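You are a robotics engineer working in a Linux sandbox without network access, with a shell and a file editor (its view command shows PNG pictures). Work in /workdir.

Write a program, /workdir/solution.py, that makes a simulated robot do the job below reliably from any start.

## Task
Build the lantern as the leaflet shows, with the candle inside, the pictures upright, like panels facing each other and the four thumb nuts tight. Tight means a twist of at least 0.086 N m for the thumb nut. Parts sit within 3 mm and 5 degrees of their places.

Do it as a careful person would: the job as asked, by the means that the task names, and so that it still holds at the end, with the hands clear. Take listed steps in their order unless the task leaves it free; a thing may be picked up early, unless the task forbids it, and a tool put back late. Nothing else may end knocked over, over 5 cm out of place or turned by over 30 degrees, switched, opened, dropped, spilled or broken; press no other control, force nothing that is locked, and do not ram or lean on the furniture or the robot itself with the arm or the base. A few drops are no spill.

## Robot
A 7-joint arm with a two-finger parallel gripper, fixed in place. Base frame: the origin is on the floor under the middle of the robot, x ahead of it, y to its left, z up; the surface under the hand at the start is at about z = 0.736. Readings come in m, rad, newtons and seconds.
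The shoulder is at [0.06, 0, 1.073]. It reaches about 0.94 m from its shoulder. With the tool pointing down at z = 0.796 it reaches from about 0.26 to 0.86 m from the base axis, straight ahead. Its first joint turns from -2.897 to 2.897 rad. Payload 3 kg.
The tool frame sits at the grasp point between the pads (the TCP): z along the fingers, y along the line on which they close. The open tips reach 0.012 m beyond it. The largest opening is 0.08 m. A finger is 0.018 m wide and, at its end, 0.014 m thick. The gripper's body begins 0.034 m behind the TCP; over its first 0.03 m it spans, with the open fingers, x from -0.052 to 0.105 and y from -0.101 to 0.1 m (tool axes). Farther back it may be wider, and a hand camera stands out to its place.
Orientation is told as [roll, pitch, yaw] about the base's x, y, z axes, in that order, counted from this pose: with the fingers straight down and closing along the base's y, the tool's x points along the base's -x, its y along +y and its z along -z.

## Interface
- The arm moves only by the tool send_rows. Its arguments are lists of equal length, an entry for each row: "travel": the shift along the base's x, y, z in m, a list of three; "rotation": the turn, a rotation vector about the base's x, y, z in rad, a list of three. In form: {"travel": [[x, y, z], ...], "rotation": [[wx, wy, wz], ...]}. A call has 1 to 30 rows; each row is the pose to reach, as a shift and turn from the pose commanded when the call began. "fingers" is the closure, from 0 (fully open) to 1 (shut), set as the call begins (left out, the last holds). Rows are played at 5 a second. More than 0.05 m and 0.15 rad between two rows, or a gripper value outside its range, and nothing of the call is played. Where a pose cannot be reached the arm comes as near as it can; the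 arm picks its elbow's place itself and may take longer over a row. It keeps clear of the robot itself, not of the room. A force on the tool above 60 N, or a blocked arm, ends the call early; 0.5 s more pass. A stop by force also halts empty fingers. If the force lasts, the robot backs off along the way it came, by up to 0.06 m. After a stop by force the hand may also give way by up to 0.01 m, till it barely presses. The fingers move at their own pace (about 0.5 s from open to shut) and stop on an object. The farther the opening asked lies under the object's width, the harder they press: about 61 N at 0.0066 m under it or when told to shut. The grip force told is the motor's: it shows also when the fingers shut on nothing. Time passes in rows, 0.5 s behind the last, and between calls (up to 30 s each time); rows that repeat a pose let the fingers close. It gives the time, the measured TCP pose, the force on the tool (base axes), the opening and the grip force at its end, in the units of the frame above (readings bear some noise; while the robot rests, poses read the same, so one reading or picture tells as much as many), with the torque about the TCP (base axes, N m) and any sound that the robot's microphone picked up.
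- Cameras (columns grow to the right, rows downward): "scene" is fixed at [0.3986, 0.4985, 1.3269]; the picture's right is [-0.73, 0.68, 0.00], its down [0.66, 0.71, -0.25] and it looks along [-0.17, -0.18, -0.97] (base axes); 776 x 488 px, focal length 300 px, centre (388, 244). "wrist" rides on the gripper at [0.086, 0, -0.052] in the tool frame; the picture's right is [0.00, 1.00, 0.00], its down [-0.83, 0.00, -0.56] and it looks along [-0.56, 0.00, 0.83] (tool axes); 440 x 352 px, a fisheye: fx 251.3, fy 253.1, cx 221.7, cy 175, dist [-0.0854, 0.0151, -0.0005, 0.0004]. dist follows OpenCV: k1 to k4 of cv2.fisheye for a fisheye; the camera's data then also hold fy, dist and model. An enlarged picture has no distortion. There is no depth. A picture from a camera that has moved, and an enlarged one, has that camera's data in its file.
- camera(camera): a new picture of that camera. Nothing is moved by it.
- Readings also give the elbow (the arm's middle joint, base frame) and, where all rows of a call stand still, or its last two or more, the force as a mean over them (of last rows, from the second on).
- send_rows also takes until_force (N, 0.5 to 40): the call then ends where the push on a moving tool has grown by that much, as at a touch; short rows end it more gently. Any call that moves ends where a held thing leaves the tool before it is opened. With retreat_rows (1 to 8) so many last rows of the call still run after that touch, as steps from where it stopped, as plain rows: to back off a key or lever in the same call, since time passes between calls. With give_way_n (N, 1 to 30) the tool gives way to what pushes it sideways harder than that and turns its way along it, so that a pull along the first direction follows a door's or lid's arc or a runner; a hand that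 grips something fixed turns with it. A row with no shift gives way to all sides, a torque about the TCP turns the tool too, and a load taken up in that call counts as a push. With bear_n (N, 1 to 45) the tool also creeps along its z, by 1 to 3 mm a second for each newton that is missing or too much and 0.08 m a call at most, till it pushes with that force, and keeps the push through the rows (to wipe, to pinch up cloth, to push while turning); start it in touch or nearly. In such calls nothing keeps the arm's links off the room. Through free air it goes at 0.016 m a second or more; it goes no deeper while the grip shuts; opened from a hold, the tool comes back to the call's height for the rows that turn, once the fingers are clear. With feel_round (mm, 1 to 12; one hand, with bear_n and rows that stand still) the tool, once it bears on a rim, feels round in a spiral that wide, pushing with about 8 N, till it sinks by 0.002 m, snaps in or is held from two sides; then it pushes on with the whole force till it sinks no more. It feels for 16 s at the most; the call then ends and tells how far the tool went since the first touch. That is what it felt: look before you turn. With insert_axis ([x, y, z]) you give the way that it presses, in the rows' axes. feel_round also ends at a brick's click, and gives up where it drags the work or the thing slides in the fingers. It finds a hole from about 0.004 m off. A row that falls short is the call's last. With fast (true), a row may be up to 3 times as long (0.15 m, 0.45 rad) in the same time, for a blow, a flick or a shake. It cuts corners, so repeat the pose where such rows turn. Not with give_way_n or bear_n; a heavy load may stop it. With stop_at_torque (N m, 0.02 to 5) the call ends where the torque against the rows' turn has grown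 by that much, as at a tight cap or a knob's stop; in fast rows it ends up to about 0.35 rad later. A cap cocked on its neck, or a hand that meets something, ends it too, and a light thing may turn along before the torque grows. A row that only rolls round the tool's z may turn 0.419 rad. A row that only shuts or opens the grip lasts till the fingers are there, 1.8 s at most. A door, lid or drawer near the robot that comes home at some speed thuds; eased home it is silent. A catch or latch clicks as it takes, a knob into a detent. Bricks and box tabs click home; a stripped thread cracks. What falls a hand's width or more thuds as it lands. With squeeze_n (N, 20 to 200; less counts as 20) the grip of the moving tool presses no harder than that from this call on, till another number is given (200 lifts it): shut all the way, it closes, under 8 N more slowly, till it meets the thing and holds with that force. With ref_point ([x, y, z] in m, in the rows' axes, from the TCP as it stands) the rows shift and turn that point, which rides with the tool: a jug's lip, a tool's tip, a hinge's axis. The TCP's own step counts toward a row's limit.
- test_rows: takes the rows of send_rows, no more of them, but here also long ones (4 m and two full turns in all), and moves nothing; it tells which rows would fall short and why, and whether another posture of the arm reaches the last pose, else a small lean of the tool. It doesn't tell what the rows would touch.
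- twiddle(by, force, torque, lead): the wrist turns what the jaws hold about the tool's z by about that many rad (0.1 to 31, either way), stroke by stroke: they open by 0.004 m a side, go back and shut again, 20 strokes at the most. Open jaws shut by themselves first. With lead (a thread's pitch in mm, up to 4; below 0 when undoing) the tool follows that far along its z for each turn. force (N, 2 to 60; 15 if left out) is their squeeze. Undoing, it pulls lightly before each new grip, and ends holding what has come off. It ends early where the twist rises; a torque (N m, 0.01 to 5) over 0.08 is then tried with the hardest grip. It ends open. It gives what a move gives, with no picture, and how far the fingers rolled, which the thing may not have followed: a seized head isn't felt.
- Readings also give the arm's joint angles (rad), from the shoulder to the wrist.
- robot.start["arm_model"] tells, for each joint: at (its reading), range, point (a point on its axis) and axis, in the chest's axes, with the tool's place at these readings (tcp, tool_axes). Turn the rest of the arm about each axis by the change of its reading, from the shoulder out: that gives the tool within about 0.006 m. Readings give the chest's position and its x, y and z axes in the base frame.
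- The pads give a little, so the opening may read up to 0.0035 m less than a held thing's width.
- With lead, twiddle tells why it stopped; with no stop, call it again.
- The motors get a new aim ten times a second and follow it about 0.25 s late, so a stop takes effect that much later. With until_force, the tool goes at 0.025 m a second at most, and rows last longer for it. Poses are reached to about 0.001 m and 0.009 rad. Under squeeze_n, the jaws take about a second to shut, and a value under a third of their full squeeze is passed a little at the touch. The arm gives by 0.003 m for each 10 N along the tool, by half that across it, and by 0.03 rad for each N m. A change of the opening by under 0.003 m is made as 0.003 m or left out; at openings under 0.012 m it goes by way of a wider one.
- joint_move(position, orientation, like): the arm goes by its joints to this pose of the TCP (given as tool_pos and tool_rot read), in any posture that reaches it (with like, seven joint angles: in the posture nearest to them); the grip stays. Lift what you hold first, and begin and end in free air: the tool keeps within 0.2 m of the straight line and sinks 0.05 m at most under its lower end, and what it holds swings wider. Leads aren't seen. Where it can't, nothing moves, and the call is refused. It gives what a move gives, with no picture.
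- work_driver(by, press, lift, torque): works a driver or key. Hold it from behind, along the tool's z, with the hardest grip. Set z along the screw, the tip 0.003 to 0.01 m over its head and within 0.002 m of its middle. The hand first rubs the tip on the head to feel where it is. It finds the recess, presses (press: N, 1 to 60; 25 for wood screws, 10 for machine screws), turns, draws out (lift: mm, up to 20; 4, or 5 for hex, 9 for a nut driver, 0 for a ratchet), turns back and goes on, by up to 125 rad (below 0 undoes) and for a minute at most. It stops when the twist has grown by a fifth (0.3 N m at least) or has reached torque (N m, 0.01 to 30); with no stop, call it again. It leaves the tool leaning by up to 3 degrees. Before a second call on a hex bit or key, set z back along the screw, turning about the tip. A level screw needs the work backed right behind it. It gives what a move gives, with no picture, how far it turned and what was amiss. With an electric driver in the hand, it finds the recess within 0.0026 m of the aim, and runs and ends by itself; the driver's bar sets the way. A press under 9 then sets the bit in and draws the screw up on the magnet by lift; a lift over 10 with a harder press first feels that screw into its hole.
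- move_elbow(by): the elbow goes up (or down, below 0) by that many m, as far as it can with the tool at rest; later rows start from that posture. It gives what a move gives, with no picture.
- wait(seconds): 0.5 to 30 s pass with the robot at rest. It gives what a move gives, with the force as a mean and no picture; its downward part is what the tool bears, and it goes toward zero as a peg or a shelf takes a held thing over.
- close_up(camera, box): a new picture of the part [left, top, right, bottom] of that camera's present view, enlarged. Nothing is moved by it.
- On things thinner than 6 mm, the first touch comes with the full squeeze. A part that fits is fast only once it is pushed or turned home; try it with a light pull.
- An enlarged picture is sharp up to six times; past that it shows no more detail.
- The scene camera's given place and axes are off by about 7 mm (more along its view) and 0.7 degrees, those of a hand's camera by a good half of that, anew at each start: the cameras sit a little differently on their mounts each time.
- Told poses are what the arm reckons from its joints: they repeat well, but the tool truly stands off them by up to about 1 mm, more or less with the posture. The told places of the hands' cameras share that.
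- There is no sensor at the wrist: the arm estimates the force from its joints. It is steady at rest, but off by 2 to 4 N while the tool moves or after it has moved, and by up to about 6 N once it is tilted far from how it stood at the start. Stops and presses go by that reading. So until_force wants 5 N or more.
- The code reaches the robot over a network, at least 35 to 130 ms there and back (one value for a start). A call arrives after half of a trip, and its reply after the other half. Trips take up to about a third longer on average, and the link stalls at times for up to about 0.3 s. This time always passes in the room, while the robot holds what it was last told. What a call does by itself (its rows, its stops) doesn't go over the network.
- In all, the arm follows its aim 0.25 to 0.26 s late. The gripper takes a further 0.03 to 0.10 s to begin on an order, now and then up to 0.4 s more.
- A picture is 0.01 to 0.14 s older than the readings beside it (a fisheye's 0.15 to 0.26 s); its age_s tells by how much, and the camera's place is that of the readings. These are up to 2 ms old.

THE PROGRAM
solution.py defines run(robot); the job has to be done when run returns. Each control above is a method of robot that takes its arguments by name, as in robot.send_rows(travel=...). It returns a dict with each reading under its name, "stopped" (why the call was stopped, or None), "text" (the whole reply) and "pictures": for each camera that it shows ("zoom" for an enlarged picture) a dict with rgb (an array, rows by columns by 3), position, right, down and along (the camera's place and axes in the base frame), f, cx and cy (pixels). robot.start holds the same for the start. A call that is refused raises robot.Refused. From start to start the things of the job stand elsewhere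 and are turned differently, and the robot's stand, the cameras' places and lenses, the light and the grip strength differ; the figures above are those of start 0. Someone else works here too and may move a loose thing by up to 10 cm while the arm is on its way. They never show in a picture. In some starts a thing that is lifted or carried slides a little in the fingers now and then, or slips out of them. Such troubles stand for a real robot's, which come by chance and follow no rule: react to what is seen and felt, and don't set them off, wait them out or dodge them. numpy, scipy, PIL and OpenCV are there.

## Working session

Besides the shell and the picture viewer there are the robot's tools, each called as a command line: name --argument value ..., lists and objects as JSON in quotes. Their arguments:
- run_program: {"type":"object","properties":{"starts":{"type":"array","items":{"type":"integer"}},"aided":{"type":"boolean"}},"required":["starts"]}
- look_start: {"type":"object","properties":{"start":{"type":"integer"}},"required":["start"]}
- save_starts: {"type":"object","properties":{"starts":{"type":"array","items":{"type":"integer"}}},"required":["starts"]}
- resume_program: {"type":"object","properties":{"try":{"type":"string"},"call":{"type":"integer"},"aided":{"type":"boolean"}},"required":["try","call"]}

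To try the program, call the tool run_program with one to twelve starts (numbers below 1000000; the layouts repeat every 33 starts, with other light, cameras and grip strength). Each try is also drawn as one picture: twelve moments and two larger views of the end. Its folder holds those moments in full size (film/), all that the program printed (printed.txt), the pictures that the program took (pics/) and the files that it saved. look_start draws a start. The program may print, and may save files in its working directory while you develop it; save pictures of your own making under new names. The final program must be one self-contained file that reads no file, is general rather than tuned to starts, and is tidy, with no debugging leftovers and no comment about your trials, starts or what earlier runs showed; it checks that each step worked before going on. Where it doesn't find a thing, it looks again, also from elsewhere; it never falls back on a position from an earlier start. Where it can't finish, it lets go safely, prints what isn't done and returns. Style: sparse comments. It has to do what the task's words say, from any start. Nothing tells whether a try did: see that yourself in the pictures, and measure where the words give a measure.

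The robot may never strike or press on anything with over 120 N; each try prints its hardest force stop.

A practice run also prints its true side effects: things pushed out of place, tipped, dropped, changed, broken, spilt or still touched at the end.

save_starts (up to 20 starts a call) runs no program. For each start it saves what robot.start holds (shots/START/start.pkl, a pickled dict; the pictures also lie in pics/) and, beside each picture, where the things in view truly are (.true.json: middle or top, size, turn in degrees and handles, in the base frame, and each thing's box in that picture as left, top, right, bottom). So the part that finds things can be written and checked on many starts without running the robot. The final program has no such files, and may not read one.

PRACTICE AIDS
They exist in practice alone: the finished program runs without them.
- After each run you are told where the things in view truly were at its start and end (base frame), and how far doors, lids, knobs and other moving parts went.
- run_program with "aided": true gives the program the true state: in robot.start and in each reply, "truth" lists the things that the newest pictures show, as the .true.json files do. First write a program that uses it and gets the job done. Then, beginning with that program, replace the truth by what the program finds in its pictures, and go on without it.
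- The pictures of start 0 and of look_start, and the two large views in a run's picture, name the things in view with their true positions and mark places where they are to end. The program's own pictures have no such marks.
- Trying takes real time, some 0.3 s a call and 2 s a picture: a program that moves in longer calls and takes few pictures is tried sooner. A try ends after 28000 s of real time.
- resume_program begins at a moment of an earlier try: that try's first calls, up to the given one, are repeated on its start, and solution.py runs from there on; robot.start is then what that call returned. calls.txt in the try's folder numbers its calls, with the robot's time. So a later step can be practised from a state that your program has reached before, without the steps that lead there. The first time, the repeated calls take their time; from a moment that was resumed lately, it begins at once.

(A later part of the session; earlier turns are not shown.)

run_program --starts '[18,19,22,23,24,27,28,29,31,32,30,12]' --aided true

```text
start 18: the program ran to its end; ended at 1538 s after 754 calls; force stops 0; side effects: none; picture: runs/030_start18/film.png
truly, at the start (base frame, m): lantern base middle [0.449, 0.49, 0.817], turned -24.0 degrees; battery candle middle [0.461, 0.306, 0.769], turned -153.0 degrees; lantern roof middle [0.203, 0.493, 0.759], turned -37.0 degrees; grooved post middle [0.222, 0.636, 0.807], turned -40.0 degrees; red lantern panel middle [0.3, 0.569, 0.804], turned -40.0 degrees; grooved post middle [0.251, 0.67, 0.807], turned -40.0 degrees; cream lantern panel middle [0.329, 0.603, 0.804], turned -40.0 degrees; grooved post middle [0.279, 0.705, 0.807], turned -40.0 degrees; red lantern panel middle [0.357, 0.638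, 0.804], turned -40.0 degrees; grooved post middle [0.308, 0.74, 0.807], turned -40.0 degrees; cream lantern panel middle [0.386, 0.673, 0.804], turned -40.0 degrees; thumb nut middle [0.296, 0.353, 0.745], turned 9.0 degrees; thumb nut middle [0.563, 0.435, 0.745], turned 27.0 degrees; thumb nut middle [0.417, 0.367, 0.745], turned -126.0 degrees; thumb nut middle [0.368, 0.294, 0.745], turned 25.0 degrees; clay teapot middle [0.045, 0.565, 0.759], turned -35.0 degrees
truly, at the end (base frame, m): lantern base middle [0.446, 0.485, 0.817], turned -25.0 degrees; lantern roof middle [0.446, 0.485, 0.904], turned -25.0 degrees; grooved post middle [0.421, 0.554, 0.819], turned 65.0 degrees; cream lantern panel middle [0.399, 0.507, 0.821], turned -115.0 degrees; grooved post middle [0.471, 0.415, 0.819], turned 65.0 degrees; grooved post middle [0.377, 0.459, 0.819], turned 65.0 degrees; thumb nut middle [0.469, 0.548, 0.898], turned -110.0 degrees; thumb nut middle [0.471, 0.416, 0.901], turned 167.0 degrees; thumb nut middle [0.515, 0.51, 0.901], turned 87.0 degrees; thumb nut middle [0.42, 0.554, 0.901], turned 135.0 degrees; parts rack middle [0.317, 0.644, 0.753], turned -40.0 degrees; small pitcher middle [0.12, 0.616, 0.764], turned -35.0 degrees; tea strainer middle [0.171, 0.684, 0.75], turned -35.0 degrees; leaflet middle [0.583, 0.717, 0.869], turned -34.0 degrees; clay teapot middle [0.045, 0.565, 0.759], turned -35.0 degrees; tea caddy middle [0.106, 0.73, 0.764], turned -35.0 degrees
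Not done: nuts (there is no way to take a nut).

start 19: the program ran to its end; ended at 1997 s after 910 calls; force stops 1, the hardest at 74 N; side effects: none; picture: runs/030_start19/film.png
truly, at the start (base frame, m): lantern base middle [0.47, 0.443, 0.822], turned -104.0 degrees; battery candle middle [0.574, 0.324, 0.774], turned 89.0 degrees; lantern roof middle [0.254, 0.399, 0.763], turned -12.0 degrees; grooved post middle [0.239, 0.539, 0.811], turned -15.0 degrees; red lantern panel middle [0.338, 0.51, 0.809], turned -15.0 degrees; grooved post middle [0.251, 0.582, 0.811], turned -15.0 degrees; cream lantern panel middle [0.35, 0.554, 0.809], turned -15.0 degrees; grooved post middle [0.263, 0.626, 0.811], turned -15.0 degrees; red lantern panel middle [0.362, 0.597, 0.809], turned -15.0 degrees; grooved post middle [0.274, 0.669, 0.811], turned -15.0 degrees; cream lantern panel middle [0.373, 0.641, 0.809], turned -15.0 degrees; thumb nut middle [0.537, 0.263, 0.75], turned -40.0 degrees; thumb nut middle [0.508, 0.557, 0.75], turned -24.0 degrees; thumb nut middle [0.356, 0.336, 0.75], turned -169.0 degrees; thumb nut middle [0.593, 0.433, 0.75], turned -41.0 degrees; clay teapot middle [0.075, 0.425, 0.764], turned -14.0 degrees
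truly, at the end (base frame, m): lantern base middle [0.467, 0.442, 0.822], turned -104.0 degrees; lantern roof middle [0.466, 0.442, 0.908], turned -14.0 degrees; grooved post middle [0.505, 0.379, 0.823], turned 78.0 degrees; red lantern panel middle [0.454, 0.391, 0.825], turned -14.0 degrees; grooved post middle [0.404, 0.403, 0.823], turned 167.0 degrees; thumb nut middle [0.505, 0.379, 0.906], turned 69.0 degrees; thumb nut middle [0.53, 0.48, 0.906], turned 140.0 degrees; thumb nut middle [0.429, 0.504, 0.906], turned 133.0 degrees; thumb nut middle [0.404, 0.403, 0.906], turned 65.0 degrees; parts rack middle [0.322, 0.586, 0.757], turned -15.0 degrees; tea towel middle [0.798, 0.391, 0.76], its own corners [[0.818, 0.478, 0.744], [0.895, 0.42, 0.742], [0.864, 0.434, 0.775], [0.717, 0.339, 0.742]], 25% lying open
The lantern is built and its four nuts are tight.

start 22: the program ran to its end; ended at 2047 s after 952 calls; force stops 0; side effects: none; picture: runs/030_start22/film.png
truly, at the start (base frame, m): lantern base middle [0.285, 0.495, 0.826], turned -37.0 degrees; battery candle middle [0.29, 0.318, 0.778], turned -98.0 degrees; lantern roof middle [0.07, 0.498, 0.767], turned -122.0 degrees; grooved post middle [0.068, 0.638, 0.815], turned -30.0 degrees; red lantern panel middle [0.156, 0.586, 0.813], turned -30.0 degrees; grooved post middle [0.09, 0.677, 0.815], turned -30.0 degrees; cream lantern panel middle [0.179, 0.625, 0.813], turned -30.0 degrees; grooved post middle [0.112, 0.716, 0.815], turned -30.0 degrees; red lantern panel middle [0.201, 0.664, 0.813], turned -30.0 degrees; grooved post middle [0.134, 0.756, 0.815], turned -30.0 degrees; cream lantern panel middle [0.223, 0.703, 0.813], turned -30.0 degrees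; thumb nut middle [0.149, 0.427, 0.754], turned 58.0 degrees; thumb nut middle [0.361, 0.609, 0.754], turned -23.0 degrees; thumb nut middle [0.162, 0.352, 0.754], turned 89.0 degrees; thumb nut middle [0.359, 0.383, 0.754], turned 130.0 degrees; parts rack middle [0.16, 0.663, 0.761], turned -30.0 degrees
truly, at the end (base frame, m): lantern base middle [0.284, 0.494, 0.826], turned -38.0 degrees; lantern roof middle [0.284, 0.494, 0.912], turned -128.0 degrees; grooved post middle [0.275, 0.567, 0.827], turned 53.0 degrees; red lantern panel middle [0.316, 0.537, 0.829], turned -38.0 degrees; grooved post middle [0.357, 0.504, 0.827], turned 52.0 degrees; grooved post middle [0.211, 0.485, 0.827], turned 52.0 degrees; red lantern panel middle [0.253, 0.453, 0.829], turned -37.0 degrees; grooved post middle [0.293, 0.422, 0.827], turned 52.0 degrees; thumb nut middle [0.294, 0.422, 0.91], turned 123.0 degrees; thumb nut middle [0.275, 0.567, 0.91], turned 170.0 degrees; thumb nut middle [0.211, 0.485, 0.91], turned 131.0 degrees; thumb nut middle [0.357, 0.504, 0.91], turned 88.0 degrees; parts rack middle [0.16, 0.663, 0.761], turned -30.0 degrees; leaflet middle [0.391, 0.772, 0.877], turned -36.0 degrees; small pitcher middle [-0.06, 0.617, 0.772], turned -34.0 degrees; tea strainer middle [-0.01, 0.686, 0.759], turned -34.0 degrees
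The lantern is built and its four nuts are tight.

start 23: the program ran to its end; ended at 1781 s after 878 calls; force stops 0; side effects: none; picture: runs/030_start23/film.png
truly, at the start (base frame, m): lantern base middle [0.586, 0.225, 0.815], turned -57.0 degrees; battery candle middle [0.773, 0.242, 0.767], turned -124.0 degrees; lantern roof middle [0.366, 0.29, 0.756], turned 32.0 degrees; grooved post middle [0.433, 0.437, 0.804], turned -52.0 degrees; red lantern panel middle [0.495, 0.355, 0.802], turned -52.0 degrees; grooved post middle [0.468, 0.465, 0.804], turned -52.0 degrees; cream lantern panel middle [0.531, 0.383, 0.802], turned -52.0 degrees; grooved post middle [0.504, 0.493, 0.804], turned -52.0 degrees; red lantern panel middle [0.566, 0.411, 0.802], turned -52.0 degrees; grooved post middle [0.539, 0.521, 0.804], turned -52.0 degrees; cream lantern panel middle [0.601, 0.439, 0.802], turned -52.0 degrees; thumb nut middle [0.551, 0.053, 0.743], turned -174.0 degrees; thumb nut middle [0.664, 0.328, 0.743], turned 125.0 degrees; thumb nut middle [0.484, 0.068, 0.743], turned -105.0 degrees; thumb nut middle [0.38, 0.162, 0.743], turned 33.0 degrees
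truly, at the end (base frame, m): lantern base middle [0.586, 0.224, 0.815], turned -56.0 degrees; lantern roof middle [0.586, 0.224, 0.901], turned 34.0 degrees; grooved post middle [0.6, 0.296, 0.816], turned 34.0 degrees; cream lantern panel middle [0.557, 0.267, 0.818], turned 34.0 degrees; grooved post middle [0.514, 0.238, 0.816], turned 124.0 degrees; thumb nut middle [0.689, 0.037, 0.743], turned -123.0 degrees; thumb nut middle [0.6, 0.296, 0.899], turned 144.0 degrees; thumb nut middle [0.658, 0.21, 0.899], turned -147.0 degrees; thumb nut middle [0.572, 0.152, 0.899], turned 176.0 degrees; parts rack middle [0.527, 0.425, 0.75], turned -52.0 degrees; small pitcher middle [0.333, 0.454, 0.761], turned -50.0 degrees; tea strainer middle [0.4, 0.506, 0.748], turned -50.0 degrees; leaflet middle [0.846, 0.422, 0.866], turned -57.0 degrees; clay teapot middle [0.247, 0.423, 0.757], turned -50.0 degrees; tea caddy middle [0.348, 0.568, 0.762], turned -50.0 degrees; clay lid middle [0.283, 0.513, 0.747], turned -50.0 degrees
Not done: nuts (there is no way to take a nut).

start 24: the program ran to its end; ended at 33 s after 15 calls; force stops 0; side effects: none; picture: runs/030_start24/film.png
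truly, at the start (base frame, m): lantern base middle [0.632, 0.457, 0.827], turned 166.0 degrees; battery candle middle [0.663, 0.328, 0.779], turned 62.0 degrees; lantern roof middle [0.408, 0.375, 0.768], turned -13.0 degrees; grooved post middle [0.354, 0.503, 0.816], turned -9.0 degrees; red lantern panel middle [0.456, 0.486, 0.814], turned -9.0 degrees; grooved post middle [0.361, 0.548, 0.816], turned -9.0 degrees; cream lantern panel middle [0.463, 0.53, 0.814], turned -9.0 degrees; grooved post middle [0.368, 0.592, 0.816], turned -9.0 degrees; red lantern panel middle [0.469, 0.575, 0.814], turned -9.0 degrees; grooved post middle [0.375, 0.637, 0.816], turned -9.0 degrees; cream lantern panel middle [0.476, 0.619, 0.814], turned -9.0 degrees; thumb nut middle [0.625, 0.6, 0.755], turned 44.0 degrees; thumb nut middle [0.536, 0.325, 0.755], turned 6.0 degrees; thumb nut middle [0.68, 0.256, 0.755], turned -168.0 degrees; thumb nut middle [0.603, 0.311, 0.755], turned -117.0 degrees; small pitcher middle [0.262, 0.435, 0.773], turned -7.0 degrees
truly, at the end (base frame, m): lantern base middle [0.632, 0.457, 0.827], turned 166.0 degrees; battery candle middle [0.663, 0.328, 0.779], turned 62.0 degrees; lantern roof middle [0.408, 0.375, 0.768], turned -13.0 degrees; grooved post middle [0.354, 0.503, 0.816], turned -9.0 degrees; red lantern panel middle [0.456, 0.486, 0.814], turned -9.0 degrees; grooved post middle [0.361, 0.548, 0.816], turned -9.0 degrees; cream lantern panel middle [0.463, 0.53, 0.814], turned -9.0 degrees; grooved post middle [0.368, 0.592, 0.816], turned -9.0 degrees; red lantern panel middle [0.469, 0.575, 0.814], turned -9.0 degrees; grooved post middle [0.375, 0.637, 0.816], turned -9.0 degrees; cream lantern panel middle [0.476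, 0.619, 0.814], turned -9.0 degrees; thumb nut middle [0.625, 0.6, 0.755], turned 44.0 degrees; thumb nut middle [0.536, 0.325, 0.755], turned 6.0 degrees; thumb nut middle [0.68, 0.256, 0.755], turned -168.0 degrees; thumb nut middle [0.603, 0.311, 0.755], turned -117.0 degrees; tasting cup middle [-0.016, 0.374, 0.764], turned -7.0 degrees
The lantern is not built: the rack was not found.

start 27: the program ran to its end; ended at 1700 s after 869 calls; force stops 0; side effects: none; picture: runs/030_start27/film.png
truly, at the start (base frame, m): lantern base middle [0.577, 0.315, 0.82], turned -49.0 degrees; battery candle middle [0.624, 0.177, 0.772], turned 82.0 degrees; lantern roof middle [0.358, 0.376, 0.761], turned -46.0 degrees; grooved post middle [0.399, 0.499, 0.809], turned -43.0 degrees; red lantern panel middle [0.473, 0.427, 0.807], turned -43.0 degrees; grooved post middle [0.43, 0.531, 0.809], turned -43.0 degrees; cream lantern panel middle [0.504, 0.459, 0.807], turned -43.0 degrees; grooved post middle [0.461, 0.564, 0.809], turned -43.0 degrees; red lantern panel middle [0.535, 0.492, 0.807], turned -43.0 degrees; grooved post middle [0.492, 0.597, 0.809], turned -43.0 degrees; cream lantern panel middle [0.566, 0.525, 0.807], turned -43.0 degrees; thumb nut middle [0.447, 0.236, 0.748], turned 107.0 degrees; thumb nut middle [0.762, 0.291, 0.748], turned -172.0 degrees; thumb nut middle [0.664, 0.232, 0.748], turned -8.0 degrees; thumb nut middle [0.552, 0.172, 0.748], turned 21.0 degrees; clay teapot middle [0.223, 0.493, 0.762], turned -48.0 degrees
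truly, at the end (base frame, m): lantern base middle [0.577, 0.313, 0.82], turned -50.0 degrees; lantern roof middle [0.577, 0.313, 0.906], turned -50.0 degrees; grooved post middle [0.584, 0.387, 0.821], turned 39.0 degrees; cream lantern panel middle [0.544, 0.353, 0.823], turned 40.0 degrees; grooved post middle [0.504, 0.321, 0.821], turned 130.0 degrees; thumb nut middle [0.57, 0.24, 0.904], turned 149.0 degrees; thumb nut middle [0.65, 0.306, 0.904], turned 143.0 degrees; thumb nut middle [0.584, 0.387, 0.904], turned 98.0 degrees; thumb nut middle [0.555, 0.164, 0.748], turned -75.0 degrees; parts rack middle [0.495, 0.501, 0.755], turned -43.0 degrees; leaflet middle [0.748, 0.57, 0.872], turned -54.0 degrees; small pitcher middle [0.306, 0.528, 0.766], turned -48.0 degrees; tea strainer middle [0.371, 0.583, 0.753], turned -48.0 degrees; clay teapot middle [0.223, 0.493, 0.762], turned -48.0 degrees; tea caddy middle [0.317, 0.642, 0.767], turned -48.0 degrees; clay lid middle [0.254, 0.584, 0.752], turned -48.0 degrees
Not done: nuts (there is no way to take a nut).

start 28: the program ran to its end; ended at 1721 s after 749 calls; force stops 0; side effects: none; picture: runs/030_start28/film.png
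truly, at the start (base frame, m): lantern base middle [0.356, 0.501, 0.826], turned -32.0 degrees; battery candle middle [0.434, 0.599, 0.778], turned 1.0 degrees; lantern roof middle [0.142, 0.486, 0.768], turned -39.0 degrees; grooved post middle [0.152, 0.668, 0.816], turned -38.0 degrees; red lantern panel middle [0.233, 0.604, 0.813], turned -38.0 degrees; grooved post middle [0.179, 0.704, 0.816], turned -38.0 degrees; cream lantern panel middle [0.26, 0.64, 0.813], turned -38.0 degrees; grooved post middle [0.207, 0.74, 0.816], turned -38.0 degrees; red lantern panel middle [0.287, 0.675, 0.813], turned -38.0 degrees; grooved post middle [0.234, 0.775, 0.816], turned -38.0 degrees; cream lantern panel middle [0.315, 0.711, 0.813], turned -38.0 degrees; thumb nut middle [0.375, 0.35, 0.754], turned -91.0 degrees; thumb nut middle [0.479, 0.435, 0.754], turned 31.0 degrees; thumb nut middle [0.263, 0.368, 0.754], turned -42.0 degrees; thumb nut middle [0.233, 0.417, 0.754], turned 130.0 degrees; parts rack middle [0.247, 0.68, 0.762], turned -38.0 degrees
truly, at the end (base frame, m): lantern base middle [0.351, 0.499, 0.826], turned -34.0 degrees; lantern roof middle [0.351, 0.498, 0.913], turned -34.0 degrees; red lantern panel middle [0.323, 0.455, 0.829], turned -35.0 degrees; grooved post middle [0.279, 0.485, 0.828], turned 56.0 degrees; grooved post middle [0.365, 0.426, 0.828], turned 145.0 degrees; thumb nut middle [0.338, 0.571, 0.91], turned 110.0 degrees; thumb nut middle [0.279, 0.485, 0.91], turned 142.0 degrees; thumb nut middle [0.365, 0.426, 0.91], turned 127.0 degrees; thumb nut middle [0.424, 0.512, 0.91], turned 162.0 degrees; parts rack middle [0.246, 0.679, 0.762], turned -38.0 degrees; small pitcher middle [0.041, 0.624, 0.773], turned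 -33.0 degrees; tea strainer middle [0.09, 0.693, 0.759], turned -33.0 degrees; leaflet middle [0.527, 0.76, 0.878], turned -35.0 degrees; clay teapot middle [-0.032, 0.571, 0.768], turned -33.0 degrees
The lantern is built and its four nuts are tight.

start 29: the program ran to its end; ended at 1966 s after 823 calls; force stops 0; side effects: none; picture: runs/030_start29/film.png
truly, at the start (base frame, m): lantern base middle [0.623, 0.511, 0.825], turned -2.0 degrees; battery candle middle [0.751, 0.444, 0.777], turned 12.0 degrees; lantern roof middle [0.41, 0.413, 0.767], turned -16.0 degrees; grooved post middle [0.372, 0.554, 0.815], turned -5.0 degrees; red lantern panel middle [0.475, 0.543, 0.812], turned -5.0 degrees; grooved post middle [0.376, 0.599, 0.815], turned -5.0 degrees; cream lantern panel middle [0.479, 0.588, 0.812], turned -5.0 degrees; grooved post middle [0.38, 0.644, 0.815], turned -5.0 degrees; red lantern panel middle [0.483, 0.633, 0.812], turned -5.0 degrees; grooved post middle [0.384, 0.688, 0.815], turned -5.0 degrees; cream lantern panel middle [0.487, 0.677, 0.812], turned -5.0 degrees; thumb nut middle [0.522, 0.304, 0.753], turned -60.0 degrees; thumb nut middle [0.643, 0.37, 0.753], turned 39.0 degrees; thumb nut middle [0.561, 0.347, 0.753], turned 2.0 degrees; thumb nut middle [0.564, 0.41, 0.753], turned 64.0 degrees; small pitcher middle [0.283, 0.475, 0.772], turned -3.0 degrees
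truly, at the end (base frame, m): lantern base middle [0.619, 0.409, 0.825], turned 13.0 degrees; lantern roof middle [0.619, 0.41, 0.912], turned 13.0 degrees; grooved post middle [0.658, 0.471, 0.827], turned 101.0 degrees; cream lantern panel middle [0.568, 0.396, 0.828], turned 103.0 degrees; grooved post middle [0.556, 0.448, 0.827], turned 105.0 degrees; red lantern panel middle [0.607, 0.459, 0.828], turned -167.0 degrees; grooved post middle [0.58, 0.347, 0.827], turned 103.0 degrees; thumb nut middle [0.58, 0.347, 0.909], turned -157.0 degrees; thumb nut middle [0.556, 0.448, 0.909], turned 147.0 degrees; thumb nut middle [0.682, 0.37, 0.909], turned 147.0 degrees; thumb nut middle [0.658, 0.472, 0.909], turned -97.0 degrees; parts rack middle [0.446, 0.615, 0.761], turned -5.0 degrees; small pitcher middle [0.283, 0.475, 0.772], turned -3.0 degrees; tea strainer middle [0.291, 0.559, 0.758], turned -3.0 degrees; clay teapot middle [0.247, 0.392, 0.767], turned -3.0 degrees
The lantern is built and its four nuts are tight.

start 31: the program ran to its end; ended at 1541 s after 738 calls; force stops 0; side effects: none; picture: runs/030_start31/film.png
truly, at the start (base frame, m): lantern base middle [0.514, 0.653, 0.828], turned -6.0 degrees; battery candle middle [0.508, 0.432, 0.78], turned 151.0 degrees; lantern roof middle [0.302, 0.425, 0.77], turned -7.0 degrees; grooved post middle [0.232, 0.553, 0.818], turned 0.0 degrees; red lantern panel middle [0.335, 0.551, 0.815], turned 0.0 degrees; grooved post middle [0.232, 0.598, 0.818], turned 0.0 degrees; cream lantern panel middle [0.335, 0.596, 0.815], turned 0.0 degrees; grooved post middle [0.232, 0.643, 0.818], turned 0.0 degrees; red lantern panel middle [0.335, 0.641, 0.815], turned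 0.0 degrees; grooved post middle [0.232, 0.688, 0.818], turned 0.0 degrees; cream lantern panel middle [0.335, 0.686, 0.815], turned 0.0 degrees; thumb nut middle [0.435, 0.517, 0.756], turned 142.0 degrees; thumb nut middle [0.611, 0.525, 0.756], turned 67.0 degrees; thumb nut middle [0.528, 0.534, 0.756], turned 61.0 degrees; thumb nut middle [0.628, 0.483, 0.756], turned 159.0 degrees; clay lid middle [0.085, 0.479, 0.76], turned 2.0 degrees
truly, at the end (base frame, m): lantern base middle [0.485, 0.554, 0.828], turned -6.0 degrees; lantern roof middle [0.484, 0.554, 0.915], turned -6.0 degrees; grooved post middle [0.53, 0.496, 0.83], turned 84.0 degrees; grooved post middle [0.427, 0.507, 0.83], turned 83.0 degrees; thumb nut middle [0.542, 0.599, 0.912], turned 157.0 degrees; thumb nut middle [0.665, 0.53, 0.756], turned 63.0 degrees; thumb nut middle [0.439, 0.611, 0.912], turned 161.0 degrees; thumb nut middle [0.531, 0.496, 0.912], turned 170.0 degrees; parts rack middle [0.299, 0.621, 0.764], turned -1.0 degrees; small pitcher middle [0.162, 0.482, 0.775], turned 2.0 degrees; tea strainer middle [0.162, 0.567, 0.761], turned 2.0 degrees; leaflet middle [0.441, 0.852, 0.88], turned -1.0 degrees; clay teapot middle [0.134, 0.396, 0.77], turned 2.0 degrees; tea caddy middle [0.082, 0.564, 0.775], turned 2.0 degrees; clay lid middle [0.085, 0.479, 0.76], turned 2.0 degrees; caddy lid middle [0.085, 0.64, 0.755], turned 2.0 degrees
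Not done: nuts (there is no way to take a nut).

start 32: the program ran to its end; ended at 1761 s after 756 calls; force stops 0; side effects: none; picture: runs/030_start32/film.png
truly, at the start (base frame, m): lantern base middle [0.76, 0.298, 0.822], turned -120.0 degrees; battery candle middle [0.722, 0.471, 0.774], turned 72.0 degrees; lantern roof middle [0.405, 0.37, 0.763], turned -45.0 degrees; grooved post middle [0.443, 0.504, 0.811], turned -35.0 degrees; red lantern panel middle [0.526, 0.443, 0.809], turned -35.0 degrees; grooved post middle [0.469, 0.541, 0.811], turned -35.0 degrees; cream lantern panel middle [0.552, 0.48, 0.809], turned -35.0 degrees; grooved post middle [0.495, 0.578, 0.811], turned -35.0 degrees; red lantern panel middle [0.578, 0.516, 0.809], turned -35.0 degrees; grooved post middle [0.521, 0.614, 0.811], turned -35.0 degrees; cream lantern panel middle [0.604, 0.553, 0.809], turned -35.0 degrees; thumb nut middle [0.484, 0.217, 0.75], turned 20.0 degrees; thumb nut middle [0.656, 0.38, 0.75], turned 87.0 degrees; thumb nut middle [0.519, 0.285, 0.75], turned -121.0 degrees; thumb nut middle [0.385, 0.247, 0.75], turned -51.0 degrees; clay teapot middle [0.248, 0.448, 0.764], turned -40.0 degrees
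truly, at the end (base frame, m): lantern base middle [0.665, 0.229, 0.822], turned -120.0 degrees; lantern roof middle [0.665, 0.229, 0.908], turned -30.0 degrees; grooved post middle [0.646, 0.299, 0.823], turned 61.0 degrees; cream lantern panel middle [0.621, 0.254, 0.825], turned 60.0 degrees; grooved post middle [0.685, 0.157, 0.823], turned 59.0 degrees; red lantern panel middle [0.64, 0.184, 0.825], turned -30.0 degrees; grooved post middle [0.594, 0.209, 0.823], turned 152.0 degrees; thumb nut middle [0.736, 0.248, 0.906], turned 138.0 degrees; thumb nut middle [0.594, 0.209, 0.906], turned 165.0 degrees; thumb nut middle [0.684, 0.158, 0.906], turned 113.0 degrees; thumb nut middle [0.646, 0.3, 0.906], turned 151.0 degrees; tea towel middle [0.881, 0.097, 0.76], its own corners [[0.938, 0.167, 0.744], [0.981, 0.08, 0.742], [0.96, 0.107, 0.775], [0.786, 0.087, 0.742]], 25% lying open
The lantern is built and its four nuts are tight.

start 30: the program ran to its end; ended at 2202 s after 1019 calls; force stops 0; side effects: none; picture: runs/030_start30/film.png
truly, at the start (base frame, m): lantern base middle [0.631, -0.662, 0.827], turned -75.0 degrees; battery candle middle [0.386, -0.644, 0.779], turned 57.0 degrees; lantern roof middle [0.349, -0.44, 0.768], turned -84.0 degrees; grooved post middle [0.504, -0.415, 0.816], turned -74.0 degrees; red lantern panel middle [0.53, -0.515, 0.814], turned -74.0 degrees; grooved post middle [0.547, -0.403, 0.816], turned -74.0 degrees; cream lantern panel middle [0.574, -0.502, 0.814], turned -74.0 degrees; grooved post middle [0.591, -0.391, 0.816], turned -74.0 degrees; red lantern panel middle [0.617, -0.49, 0.814], turned -74.0 degrees; grooved post middle [0.634, -0.378, 0.816], turned -74.0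 degrees; cream lantern panel middle [0.66, -0.478, 0.814], turned -74.0 degrees; thumb nut middle [0.382, -0.697, 0.755], turned -174.0 degrees; thumb nut middle [0.443, -0.387, 0.755], turned 113.0 degrees; thumb nut middle [0.468, -0.727, 0.755], turned 33.0 degrees; thumb nut middle [0.471, -0.683, 0.755], turned 86.0 degrees; tea caddy middle [0.512, -0.226, 0.774], turned -84.0 degrees
truly, at the end (base frame, m): lantern base middle [0.393, -0.627, 0.827], turned -99.0 degrees; lantern roof middle [0.392, -0.626, 0.913], turned -99.0 degrees; grooved post middle [0.333, -0.67, 0.828], turned -9.0 degrees; cream lantern panel middle [0.399, -0.575, 0.83], turned -8.0 degrees; grooved post middle [0.452, -0.583, 0.828], turned -8.0 degrees; red lantern panel middle [0.34, -0.62, 0.83], turned -99.0 degrees; grooved post middle [0.349, -0.567, 0.828], turned -9.0 degrees; thumb nut middle [0.452, -0.583, 0.911], turned 14.0 degrees; thumb nut middle [0.349, -0.567, 0.911], turned 12.0 degrees; thumb nut middle [0.436, -0.686, 0.911], turned -39.0 degrees; thumb nut middle [0.333, -0.67, 0.911], turned 98.0 degrees; parts rack middle [0.588, -0.462, 0.762], turned -74.0 degrees; small pitcher middle [0.436, -0.312, 0.773], turned -84.0 degrees; tea strainer middle [0.52, -0.306, 0.76], turned -84.0 degrees; clay teapot middle [0.348, -0.289, 0.769], turned -84.0 degrees
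The lantern is built and its four nuts are tight.

start 12: the program ran to its end; ended at 1890 s after 852 calls; force stops 0; side effects: none; picture: runs/030_start12/film.png
truly, at the start (base frame, m): lantern base middle [0.644, 0.466, 0.831], turned -8.0 degrees; battery candle middle [0.771, 0.441, 0.783], turned 145.0 degrees; lantern roof middle [0.417, 0.37, 0.772], turned -95.0 degrees; grooved post middle [0.389, 0.504, 0.82], turned -4.0 degrees; red lantern panel middle [0.491, 0.495, 0.818], turned -4.0 degrees; grooved post middle [0.392, 0.549, 0.82], turned -4.0 degrees; cream lantern panel middle [0.494, 0.54, 0.818], turned -4.0 degrees; grooved post middle [0.395, 0.594, 0.82], turned -4.0 degrees; red lantern panel middle [0.498, 0.585, 0.818], turned -4.0 degrees; grooved post middle [0.398, 0.639, 0.82], turned -4.0 degrees; cream lantern panel middle [0.501, 0.63, 0.818], turned -4.0 degrees; thumb nut middle [0.564, 0.364, 0.759], turned 41.0 degrees; thumb nut middle [0.687, 0.587, 0.759], turned -65.0 degrees; thumb nut middle [0.757, 0.254, 0.759], turned -179.0 degrees; thumb nut middle [0.62, 0.291, 0.759], turned 78.0 degrees; tasting cup middle [0.092, 0.377, 0.768], turned -8.0 degrees
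truly, at the end (base frame, m): lantern base middle [0.657, 0.355, 0.831], turned -50.0 degrees; lantern roof middle [0.657, 0.355, 0.917], turned -140.0 degrees; grooved post middle [0.731, 0.348, 0.832], turned -50.0 degrees; grooved post middle [0.664, 0.428, 0.832], turned 40.0 degrees; cream lantern panel middle [0.69, 0.315, 0.834], turned 40.0 degrees; grooved post middle [0.651, 0.281, 0.832], turned 40.0 degrees; red lantern panel middle [0.618, 0.321, 0.834], turned -51.0 degrees; grooved post middle [0.584, 0.361, 0.832], turned 39.0 degrees; cream lantern panel middle [0.624, 0.394, 0.834], turned 40.0 degrees; thumb nut middle [0.664, 0.428, 0.915], turned -173.0 degrees; thumb nut middle [0.584, 0.362, 0.915], turned 76.0 degrees; thumb nut middle [0.65, 0.282, 0.915], turned -55.0 degrees; thumb nut middle [0.731, 0.348, 0.915], turned 88.0 degrees
The lantern is built and its four nuts are tight.
```

```bash
cd /workdir && wc -l src/*.py && ls dev runs | head -100
```

```text
  110 src/10_geom.py
  268 src/20_arm.py
  210 src/25_fit.py
  107 src/27_parts.py
   50 src/30_calib.py
   80 src/35_hunt.py
  109 src/40_room.py
  248 src/45_scene.py
  243 src/50_hand.py
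   54 src/55_site.py
  240 src/60_build.py
 1719 total
dev:
build.sh
e0.py
e1.py
e2.py
e3.py
e4.py
e5.py
ed.py
hooks.py
lay.py
ld.py
lg.sh
lib0.py
mont.py
off.py
sf.py
slides.py
t1.py
t10.py
t11.py
t12.py
t13.py
t14.py
t15.py
t16.py
t17.py
t18.py
t19.py
t2.py
t20.py
t21.py
t22.py
t3.py
t4.py
t5.py
t6.py
t7.py
t8.py
t9.py
viz.py

runs:
002_start1
005_start4
006_start4
007_start1
008_start0
009_start18
009_start22
009_start4
010_start0
010_start1
010_start13
010_start16
010_start20
010_start21
010_start25
010_start26
010_start3
010_start30
010_start5
010_start9
011_start6
012_start18
013_start18
014_start18
015_start18
016_start18
017_start18
018_start0
018_start18
019_start0
020_start0
021_start0
022_start0
023_start0
024_start0
025_start0
026_start21
026_start26
026_start5
027_start21
027_start26
027_start5
028_start21
028_start26
028_start5
029_start10
029_start11
029_start12
029_start14
029_start15
029_start17
029_start2
029_start21
029_start4
029_start6
029_start7
029_start8
```

```bash
cd /workdir && cat src/50_hand.py
```

```text
# ---------------------------------------------------------------- picking and placing

TURNS = np.arange(24) * np.pi / 12
SLANTS = np.arange(-4, 5) * 0.19
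GRIP_HEIGHT = {POST: POST_LENGTH - 0.008, PANEL: PANEL_HEIGHT - 0.009, ROOF: 0.036, CANDLE: 0.039, NUT: 0.0145, BASE: 0.148}
SIDE_GRIP = {POST: POST_LENGTH - 0.02, CANDLE: 0.03, NUT: 0.013}
WIDTH = {POST: 0.02, PANEL: 0.003, ROOF: 0.023, CANDLE: 0.038, NUT: 0.017, BASE: 0.006}
SLACK, AWKWARD = 0.014, 1.4
TCP = np.zeros((1, 3))


def span(shape, grip):
    """How far the jaws must be apart to go round a thing."""
    return 2 * np.abs(grip.into(shape.corners)[:, 1]).max() if shape is NUT else WIDTH[shape]


def grip_at(point, yaw, tilt):
    return tool_pose(point, yaw, heading(yaw + QUARTER) * tilt)


def top_grips(shape, most_tilt):
    """Tool poses in the frame of a standing thing, each with a cost."""
    yaws = {POST: TURNS[::6], PANEL: TURNS[::12], ROOF: TURNS[::6]}.get(shape, TURNS)
    tilts = np.arange(-most_tilt, most_tilt + 0.01, 0.1)
    return [(grip_at(UP * GRIP_HEIGHT[shape], yaw, tilt), 2 * abs(tilt)) for yaw in yaws for tilt in tilts]


def side_grips(shape, slants, skews=(0,)):
    """Grips of a lying thing; with a positive slant and no skew the hand comes from over its top end."""
    grips, lying = [], on_its_side(shape)
    for side, slant, skew in grid([1, -1], slants, skews):
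        along = SIDE_GRIP[shape] + 0.007 * np.sin(slant) * (skew == 0)
        tool = grip_at(lying.out(UP * along), bearing(side * lying.axis) + skew, side * slant)
        lowest = 0.012 * np.cos(slant) + 0.009 * abs(np.sin(slant)) + 0.002
        grips.append((lying.inv() @ tool.at_height(max(tool.p[2], lowest)), 0.3 * (skew != 0) + 0.5 * abs(np.sin(2 * skew))))
    return grips


def any_grips(thing):
    if thing.standing:
        return top_grips(thing.shape, 0.6)
    return side_grips(thing.shape, SLANTS, TURNS[:12] if thing.shape is NUT else [0])


def rod_grips():
    return [(tool_pose(rod + UP * GRIP_HEIGHT[BASE], bearing(rod) + side, heading(bearing(rod) + QUARTER) * lean), abs(lean - 0.05))
            for rod in RODS for side in (QUARTER, -QUARTER) for lean in (0.05, 0.1, 0.15)]


def strain(room, tool, opening, rise=0.04):
    """How awkward a tool pose is; infinite if the arm cannot take it and go up from there."""
    cost = effort(tool)
    clearance = room.clearance(tool, opening) if cost < np.inf else 0
    if clearance < MARGINS[0]:
        return np.inf
    return 0.004 / clearance + max(cost, effort(tool.raised(rise))) + 0.3 * (np.pi - tool.tilt) ** 2


def least_strain(room, shape, pose, grips):
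    return min(cost + strain(room, pose @ grip, span(shape, grip) + SLACK) for grip, cost in grips)


def hemmed_in(room, thing):
    covered = room.chart.read(room.layers[2], thing.corners).max() > thing.pose.p[2] + 0.02
    return covered or least_strain(room, thing.shape, thing.pose, any_grips(thing)) > AWKWARD


class Hand:
    def __init__(self, arm, scene):
        self.arm, self.scene = arm, scene
        self.held, self.grip, self.origin = None, None, None
        self.doubts, self.dice = 0, np.random.default_rng(0)

    def travel(self, goal):
        """Goes up, across and down to the goal, no higher than it must."""
        arm, start = self.arm, self.arm.aim
        if norm((goal.p - start.p)[:2]) < 0.006 and norm(turn_of(goal.R @ start.R.T)) < 0.05:
            return arm.glide(goal)
        room, routes = self.scene.room(self.held), []
        load = self.grip.out(np.vstack([self.held.shape.points, self.held.shape.corners])) if self.held else TCP
        straight, aside = between(start, goal, 0.01), unit(np.cross(UP, goal.p - start.p))
        for offset in (0, 0.04, -0.04, 0.08, -0.08) if self.held is self.scene.base else (0,):
            via = straight[len(straight) // 2].shifted(offset * aside)
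            path = between(start, via, 0.02) + between(via, goal, 0.02)
            z = max(start.p[2], goal.p[2], room.z + 0.05)
            while z < room.z + 0.36 and any(room.clearance(pose.at_height(z), arm.opening, load) < 0.014 for pose in path):
                z += 0.01
            routes.append((z + 0.1 * abs(offset), [pose.at_height(z) for pose in ([start, via, goal] if offset else [start, goal])]))
        arm.glide(*min(routes, key=lambda route: route[0])[1], goal)
        arm.raise_elbow()

    def plan(self, thing, grips, goals, rise=0.04, then=()):
        """The best grip of a thing and the best of its goals, where one of the later grips should work."""
        room, opening = self.scene.room(thing), WIDTH[thing.shape] + SLACK
        if thing is self.held:
            picks = [(0, self.grip.inv())]
        else:
            picks = [(cost + self.doubts * self.dice.random() / 4 + strain(room, thing.pose @ grip, span(thing.shape, grip) + SLACK), grip)
                     for grip, cost in grips]
        later = self.scene.later_room(thing) if then else None
        outlook = cache(lambda goal: min(5, least_strain(later, thing.shape, goal, then)) if then else 0)
        goals, least, best = sorted(goals, key=lambda g: g[1]), np.inf, None
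        for pick, grip in sorted(picks, key=lambda p: p[0])[:24]:
            for goal, cost in goals:
                if pick + cost + 0.15 >= least:
                    break
                total = pick + cost + strain(room, goal @ grip, opening - 0.004, rise)
                if total < least and total + outlook(goal) < least:
                    least, best = total + outlook(goal), (grip, goal)
        return best

    def take(self, thing, grip):
        arm, shape = self.arm, thing.shape
        arm.open_to(span(shape, grip) + SLACK)
        over, views = (thing.pose @ grip).raised(0.04), []
        sideways = min((over.raised(0.01).turned(UP * yaw) for yaw in (1.2, -1.2)), key=effort)
        for tool in [sideways] * (shape is PANEL) + [over]:
            self.travel(tool)
            views.append(arm.look(thing.corners))
        pose, share = fit(shape, thing.pose, views, sliding(shape, thing.pose, 0.006), self.scene.shapes(thing), shape.middle)
        if share < STILL_THERE:
            raise Trouble(f"the {thing.name} is not where it was")
        self.scene.move(thing, pose)
        arm.align((pose @ grip).raised(0.032))
        if arm.lower((pose @ grip).p[2]) > 0.002:
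            raise Trouble(f"the hand met something at the {thing.name}")
        arm.shut(40 if shape is CANDLE else 200)
        if not WIDTH[shape] - 0.002 < arm.opening < span(shape, grip) + 0.004:
            raise Trouble(f"the fingers missed the {thing.name}")
        self.held, self.origin, thing.host, tool = thing, pose, None, arm.locate()
        if not thing.standing and arm.opening < WIDTH[shape] + 0.002:
            pose = pose.turned(UP * wrap(bearing(tool.R[:, 1]) + QUARTER - bearing(pose.axis), np.pi), tool.p)
        self.grip = tool.inv() @ pose

    def sense_grip(self):
        """Measures how the held thing sits, allowing for a slide in the fingers."""
        arm, shape = self.arm, self.held.shape
        views, pivot = [arm.look((arm.tool @ self.grip).out(shape.corners), 0.012).in_hand()], self.grip.into(TCP[0])
        rocking = np.array([0.015, 0.004 if shape is PANEL else 0.03, 0.03]) * (shape not in (NUT, CANDLE))
        play = 0.0007 if shape is PANEL else 0.002
        grip, share = fit(shape, self.grip, views, freedoms(play, 0.001, play, *rocking), pivot=pivot, step=0.0008)
        wide = freedoms(0.008 * (shape is not PANEL), 0.001, 0.012, 0.15 * (shape is BASE), 0.25)
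        if shape is NUT:
            wide = np.vstack([freedoms(0.004, 0.002, 0.005), turning(grip.R.T[:2], 0.5)])
        slid = fit(shape, grip, views, wide, pivot=pivot, tries=8)[0]
        slid, slid_share = fit(shape, slid, views, freedoms(play / 2, 0.001, play / 2, *rocking), pivot=pivot, step=0.0008)
        if max(share, slid_share) < STILL_THERE:
            raise Trouble(f"the {self.held.name} slipped")
        self.grip = slid if slid_share > share + 0.06 else grip
        self.scene.move(self.held, arm.tool @ self.grip)

    def lift(self, height):
        self.arm.glide(self.arm.aim.raised(height), step=0.015)

    def let_go(self):
        self.arm.open_to(self.arm.opening + SLACK - 0.004)
        self.held = None

    def slide_in(self, goal, gates):
        """Lowers the held part to its goal, past each height where it can catch, and tells how far it stays short."""
        arm, tool = self.arm, goal @ self.grip.inv()
        arm.align(tool.raised(gates[0] + 0.005), self.grip.p, 0.0005)
        for height, limit in [(gate - 0.0022, 0.001) for gate in gates] + [(-0.0005, 0.0028)]:
            radii = [0.0035, 0.0025, 0.0015]
            while arm.lower(tool.p[2] + height) > limit:
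                if not radii:
                    return arm.tool.p[2] - tool.p[2]
                arm.wiggle(radii.pop())
        return 0

    def set_down(self, goal):
        arm, thing = self.arm, self.held
        self.travel((goal @ self.grip.inv()).raised(0.02))
        if arm.tool.out(MOUNT.p)[2] > goal.p[2] + 0.02:
            with contextlib.suppress(Trouble):
                self.sense_grip()
        tool = goal @ self.grip.inv()
        arm.glide(tool.raised(0.01))
        arm.lower(tool.p[2] - 0.001, 15)
        self.let_go()
        self.scene.move(thing, goal)
        self.lift(0.04)

    def put_away(self):
        """Frees the hand: a panel goes back into the rack, anything else onto the table."""
        thing = self.held
        if thing.shape is PANEL:
            slot = upright(self.origin.out(UP * SLOT / 2), self.origin.yaw).raised(-SLOT / 2)
            self.travel((slot @ self.grip.inv()).raised(SLOT + 0.02))
            if self.slide_in(slot, [SLOT]) > SLOT / 2:
                raise Trouble("the panel does not go into the rack")
            self.let_go()
            thing.pose, thing.host = self.origin, self.scene.rack
            self.lift(0.04)
        else:
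            self.set_down(thing.shape in SIDE_GRIP and self.plan_move([thing])[2] or self.origin)

    def plan_standing(self, thing):
        shape = thing.shape
        spots = self.scene.stands(thing)
        grips = any_grips(thing) if thing.standing else side_grips(shape, SLANTS[4:])
        then = top_grips(shape, 0.1)[::4] if shape in (NUT, CANDLE) else top_grips(shape, 0)
        return self.plan(thing, grips, [(upright(place, yaw), cost) for place, cost in spots for yaw in TURNS], then=then)

    def plan_lying(self, thing):
        if thing.standing and thing is not self.held:
            return None
        lying = on_its_side(thing.shape)
        goals = [(upright(place, yaw) @ lying, cost) for place, cost in self.scene.free_spots(thing) for yaw in TURNS[::2]]
        return self.plan(thing, any_grips(thing), goals, then=side_grips(thing.shape, SLANTS[6:8]))

    def plan_move(self, things):
        for planner, thing in itertools.product([self.plan_standing, self.plan_lying], things):
            plan = planner(thing)
            if plan:
                return thing, *plan
        return None, None, None

    def move_one(self, things):
        """Stands one of these things in the open or else lays it there, and tells which."""
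        thing, grip, goal = self.plan_move(things)
        if thing:
            self.take(thing, grip)
            self.lift(0.03)
            self.sense_grip()
            if norm(turn_of(self.grip.R @ grip.R)) > 0.08:
                goal = self.plan_move([thing])[2] or goal
            self.set_down(goal)
        return thing

    def take_one(self, things, goals, rise):
        """Takes one of some like things in a grip that suits one of the goals, and tells which goal."""
        for _ in range(5):
            for thing in things:
                plan = thing.standing and self.plan(thing, top_grips(thing.shape, 0.4), [(goal, 0) for goal in goals], rise)
                if plan:
                    self.take(thing, plan[0])
                    return plan[1]
            if things[0].shape not in SIDE_GRIP or not self.move_one(things):
                break
        raise Trouble(f"there is no way to take a {things[0].name}")
```

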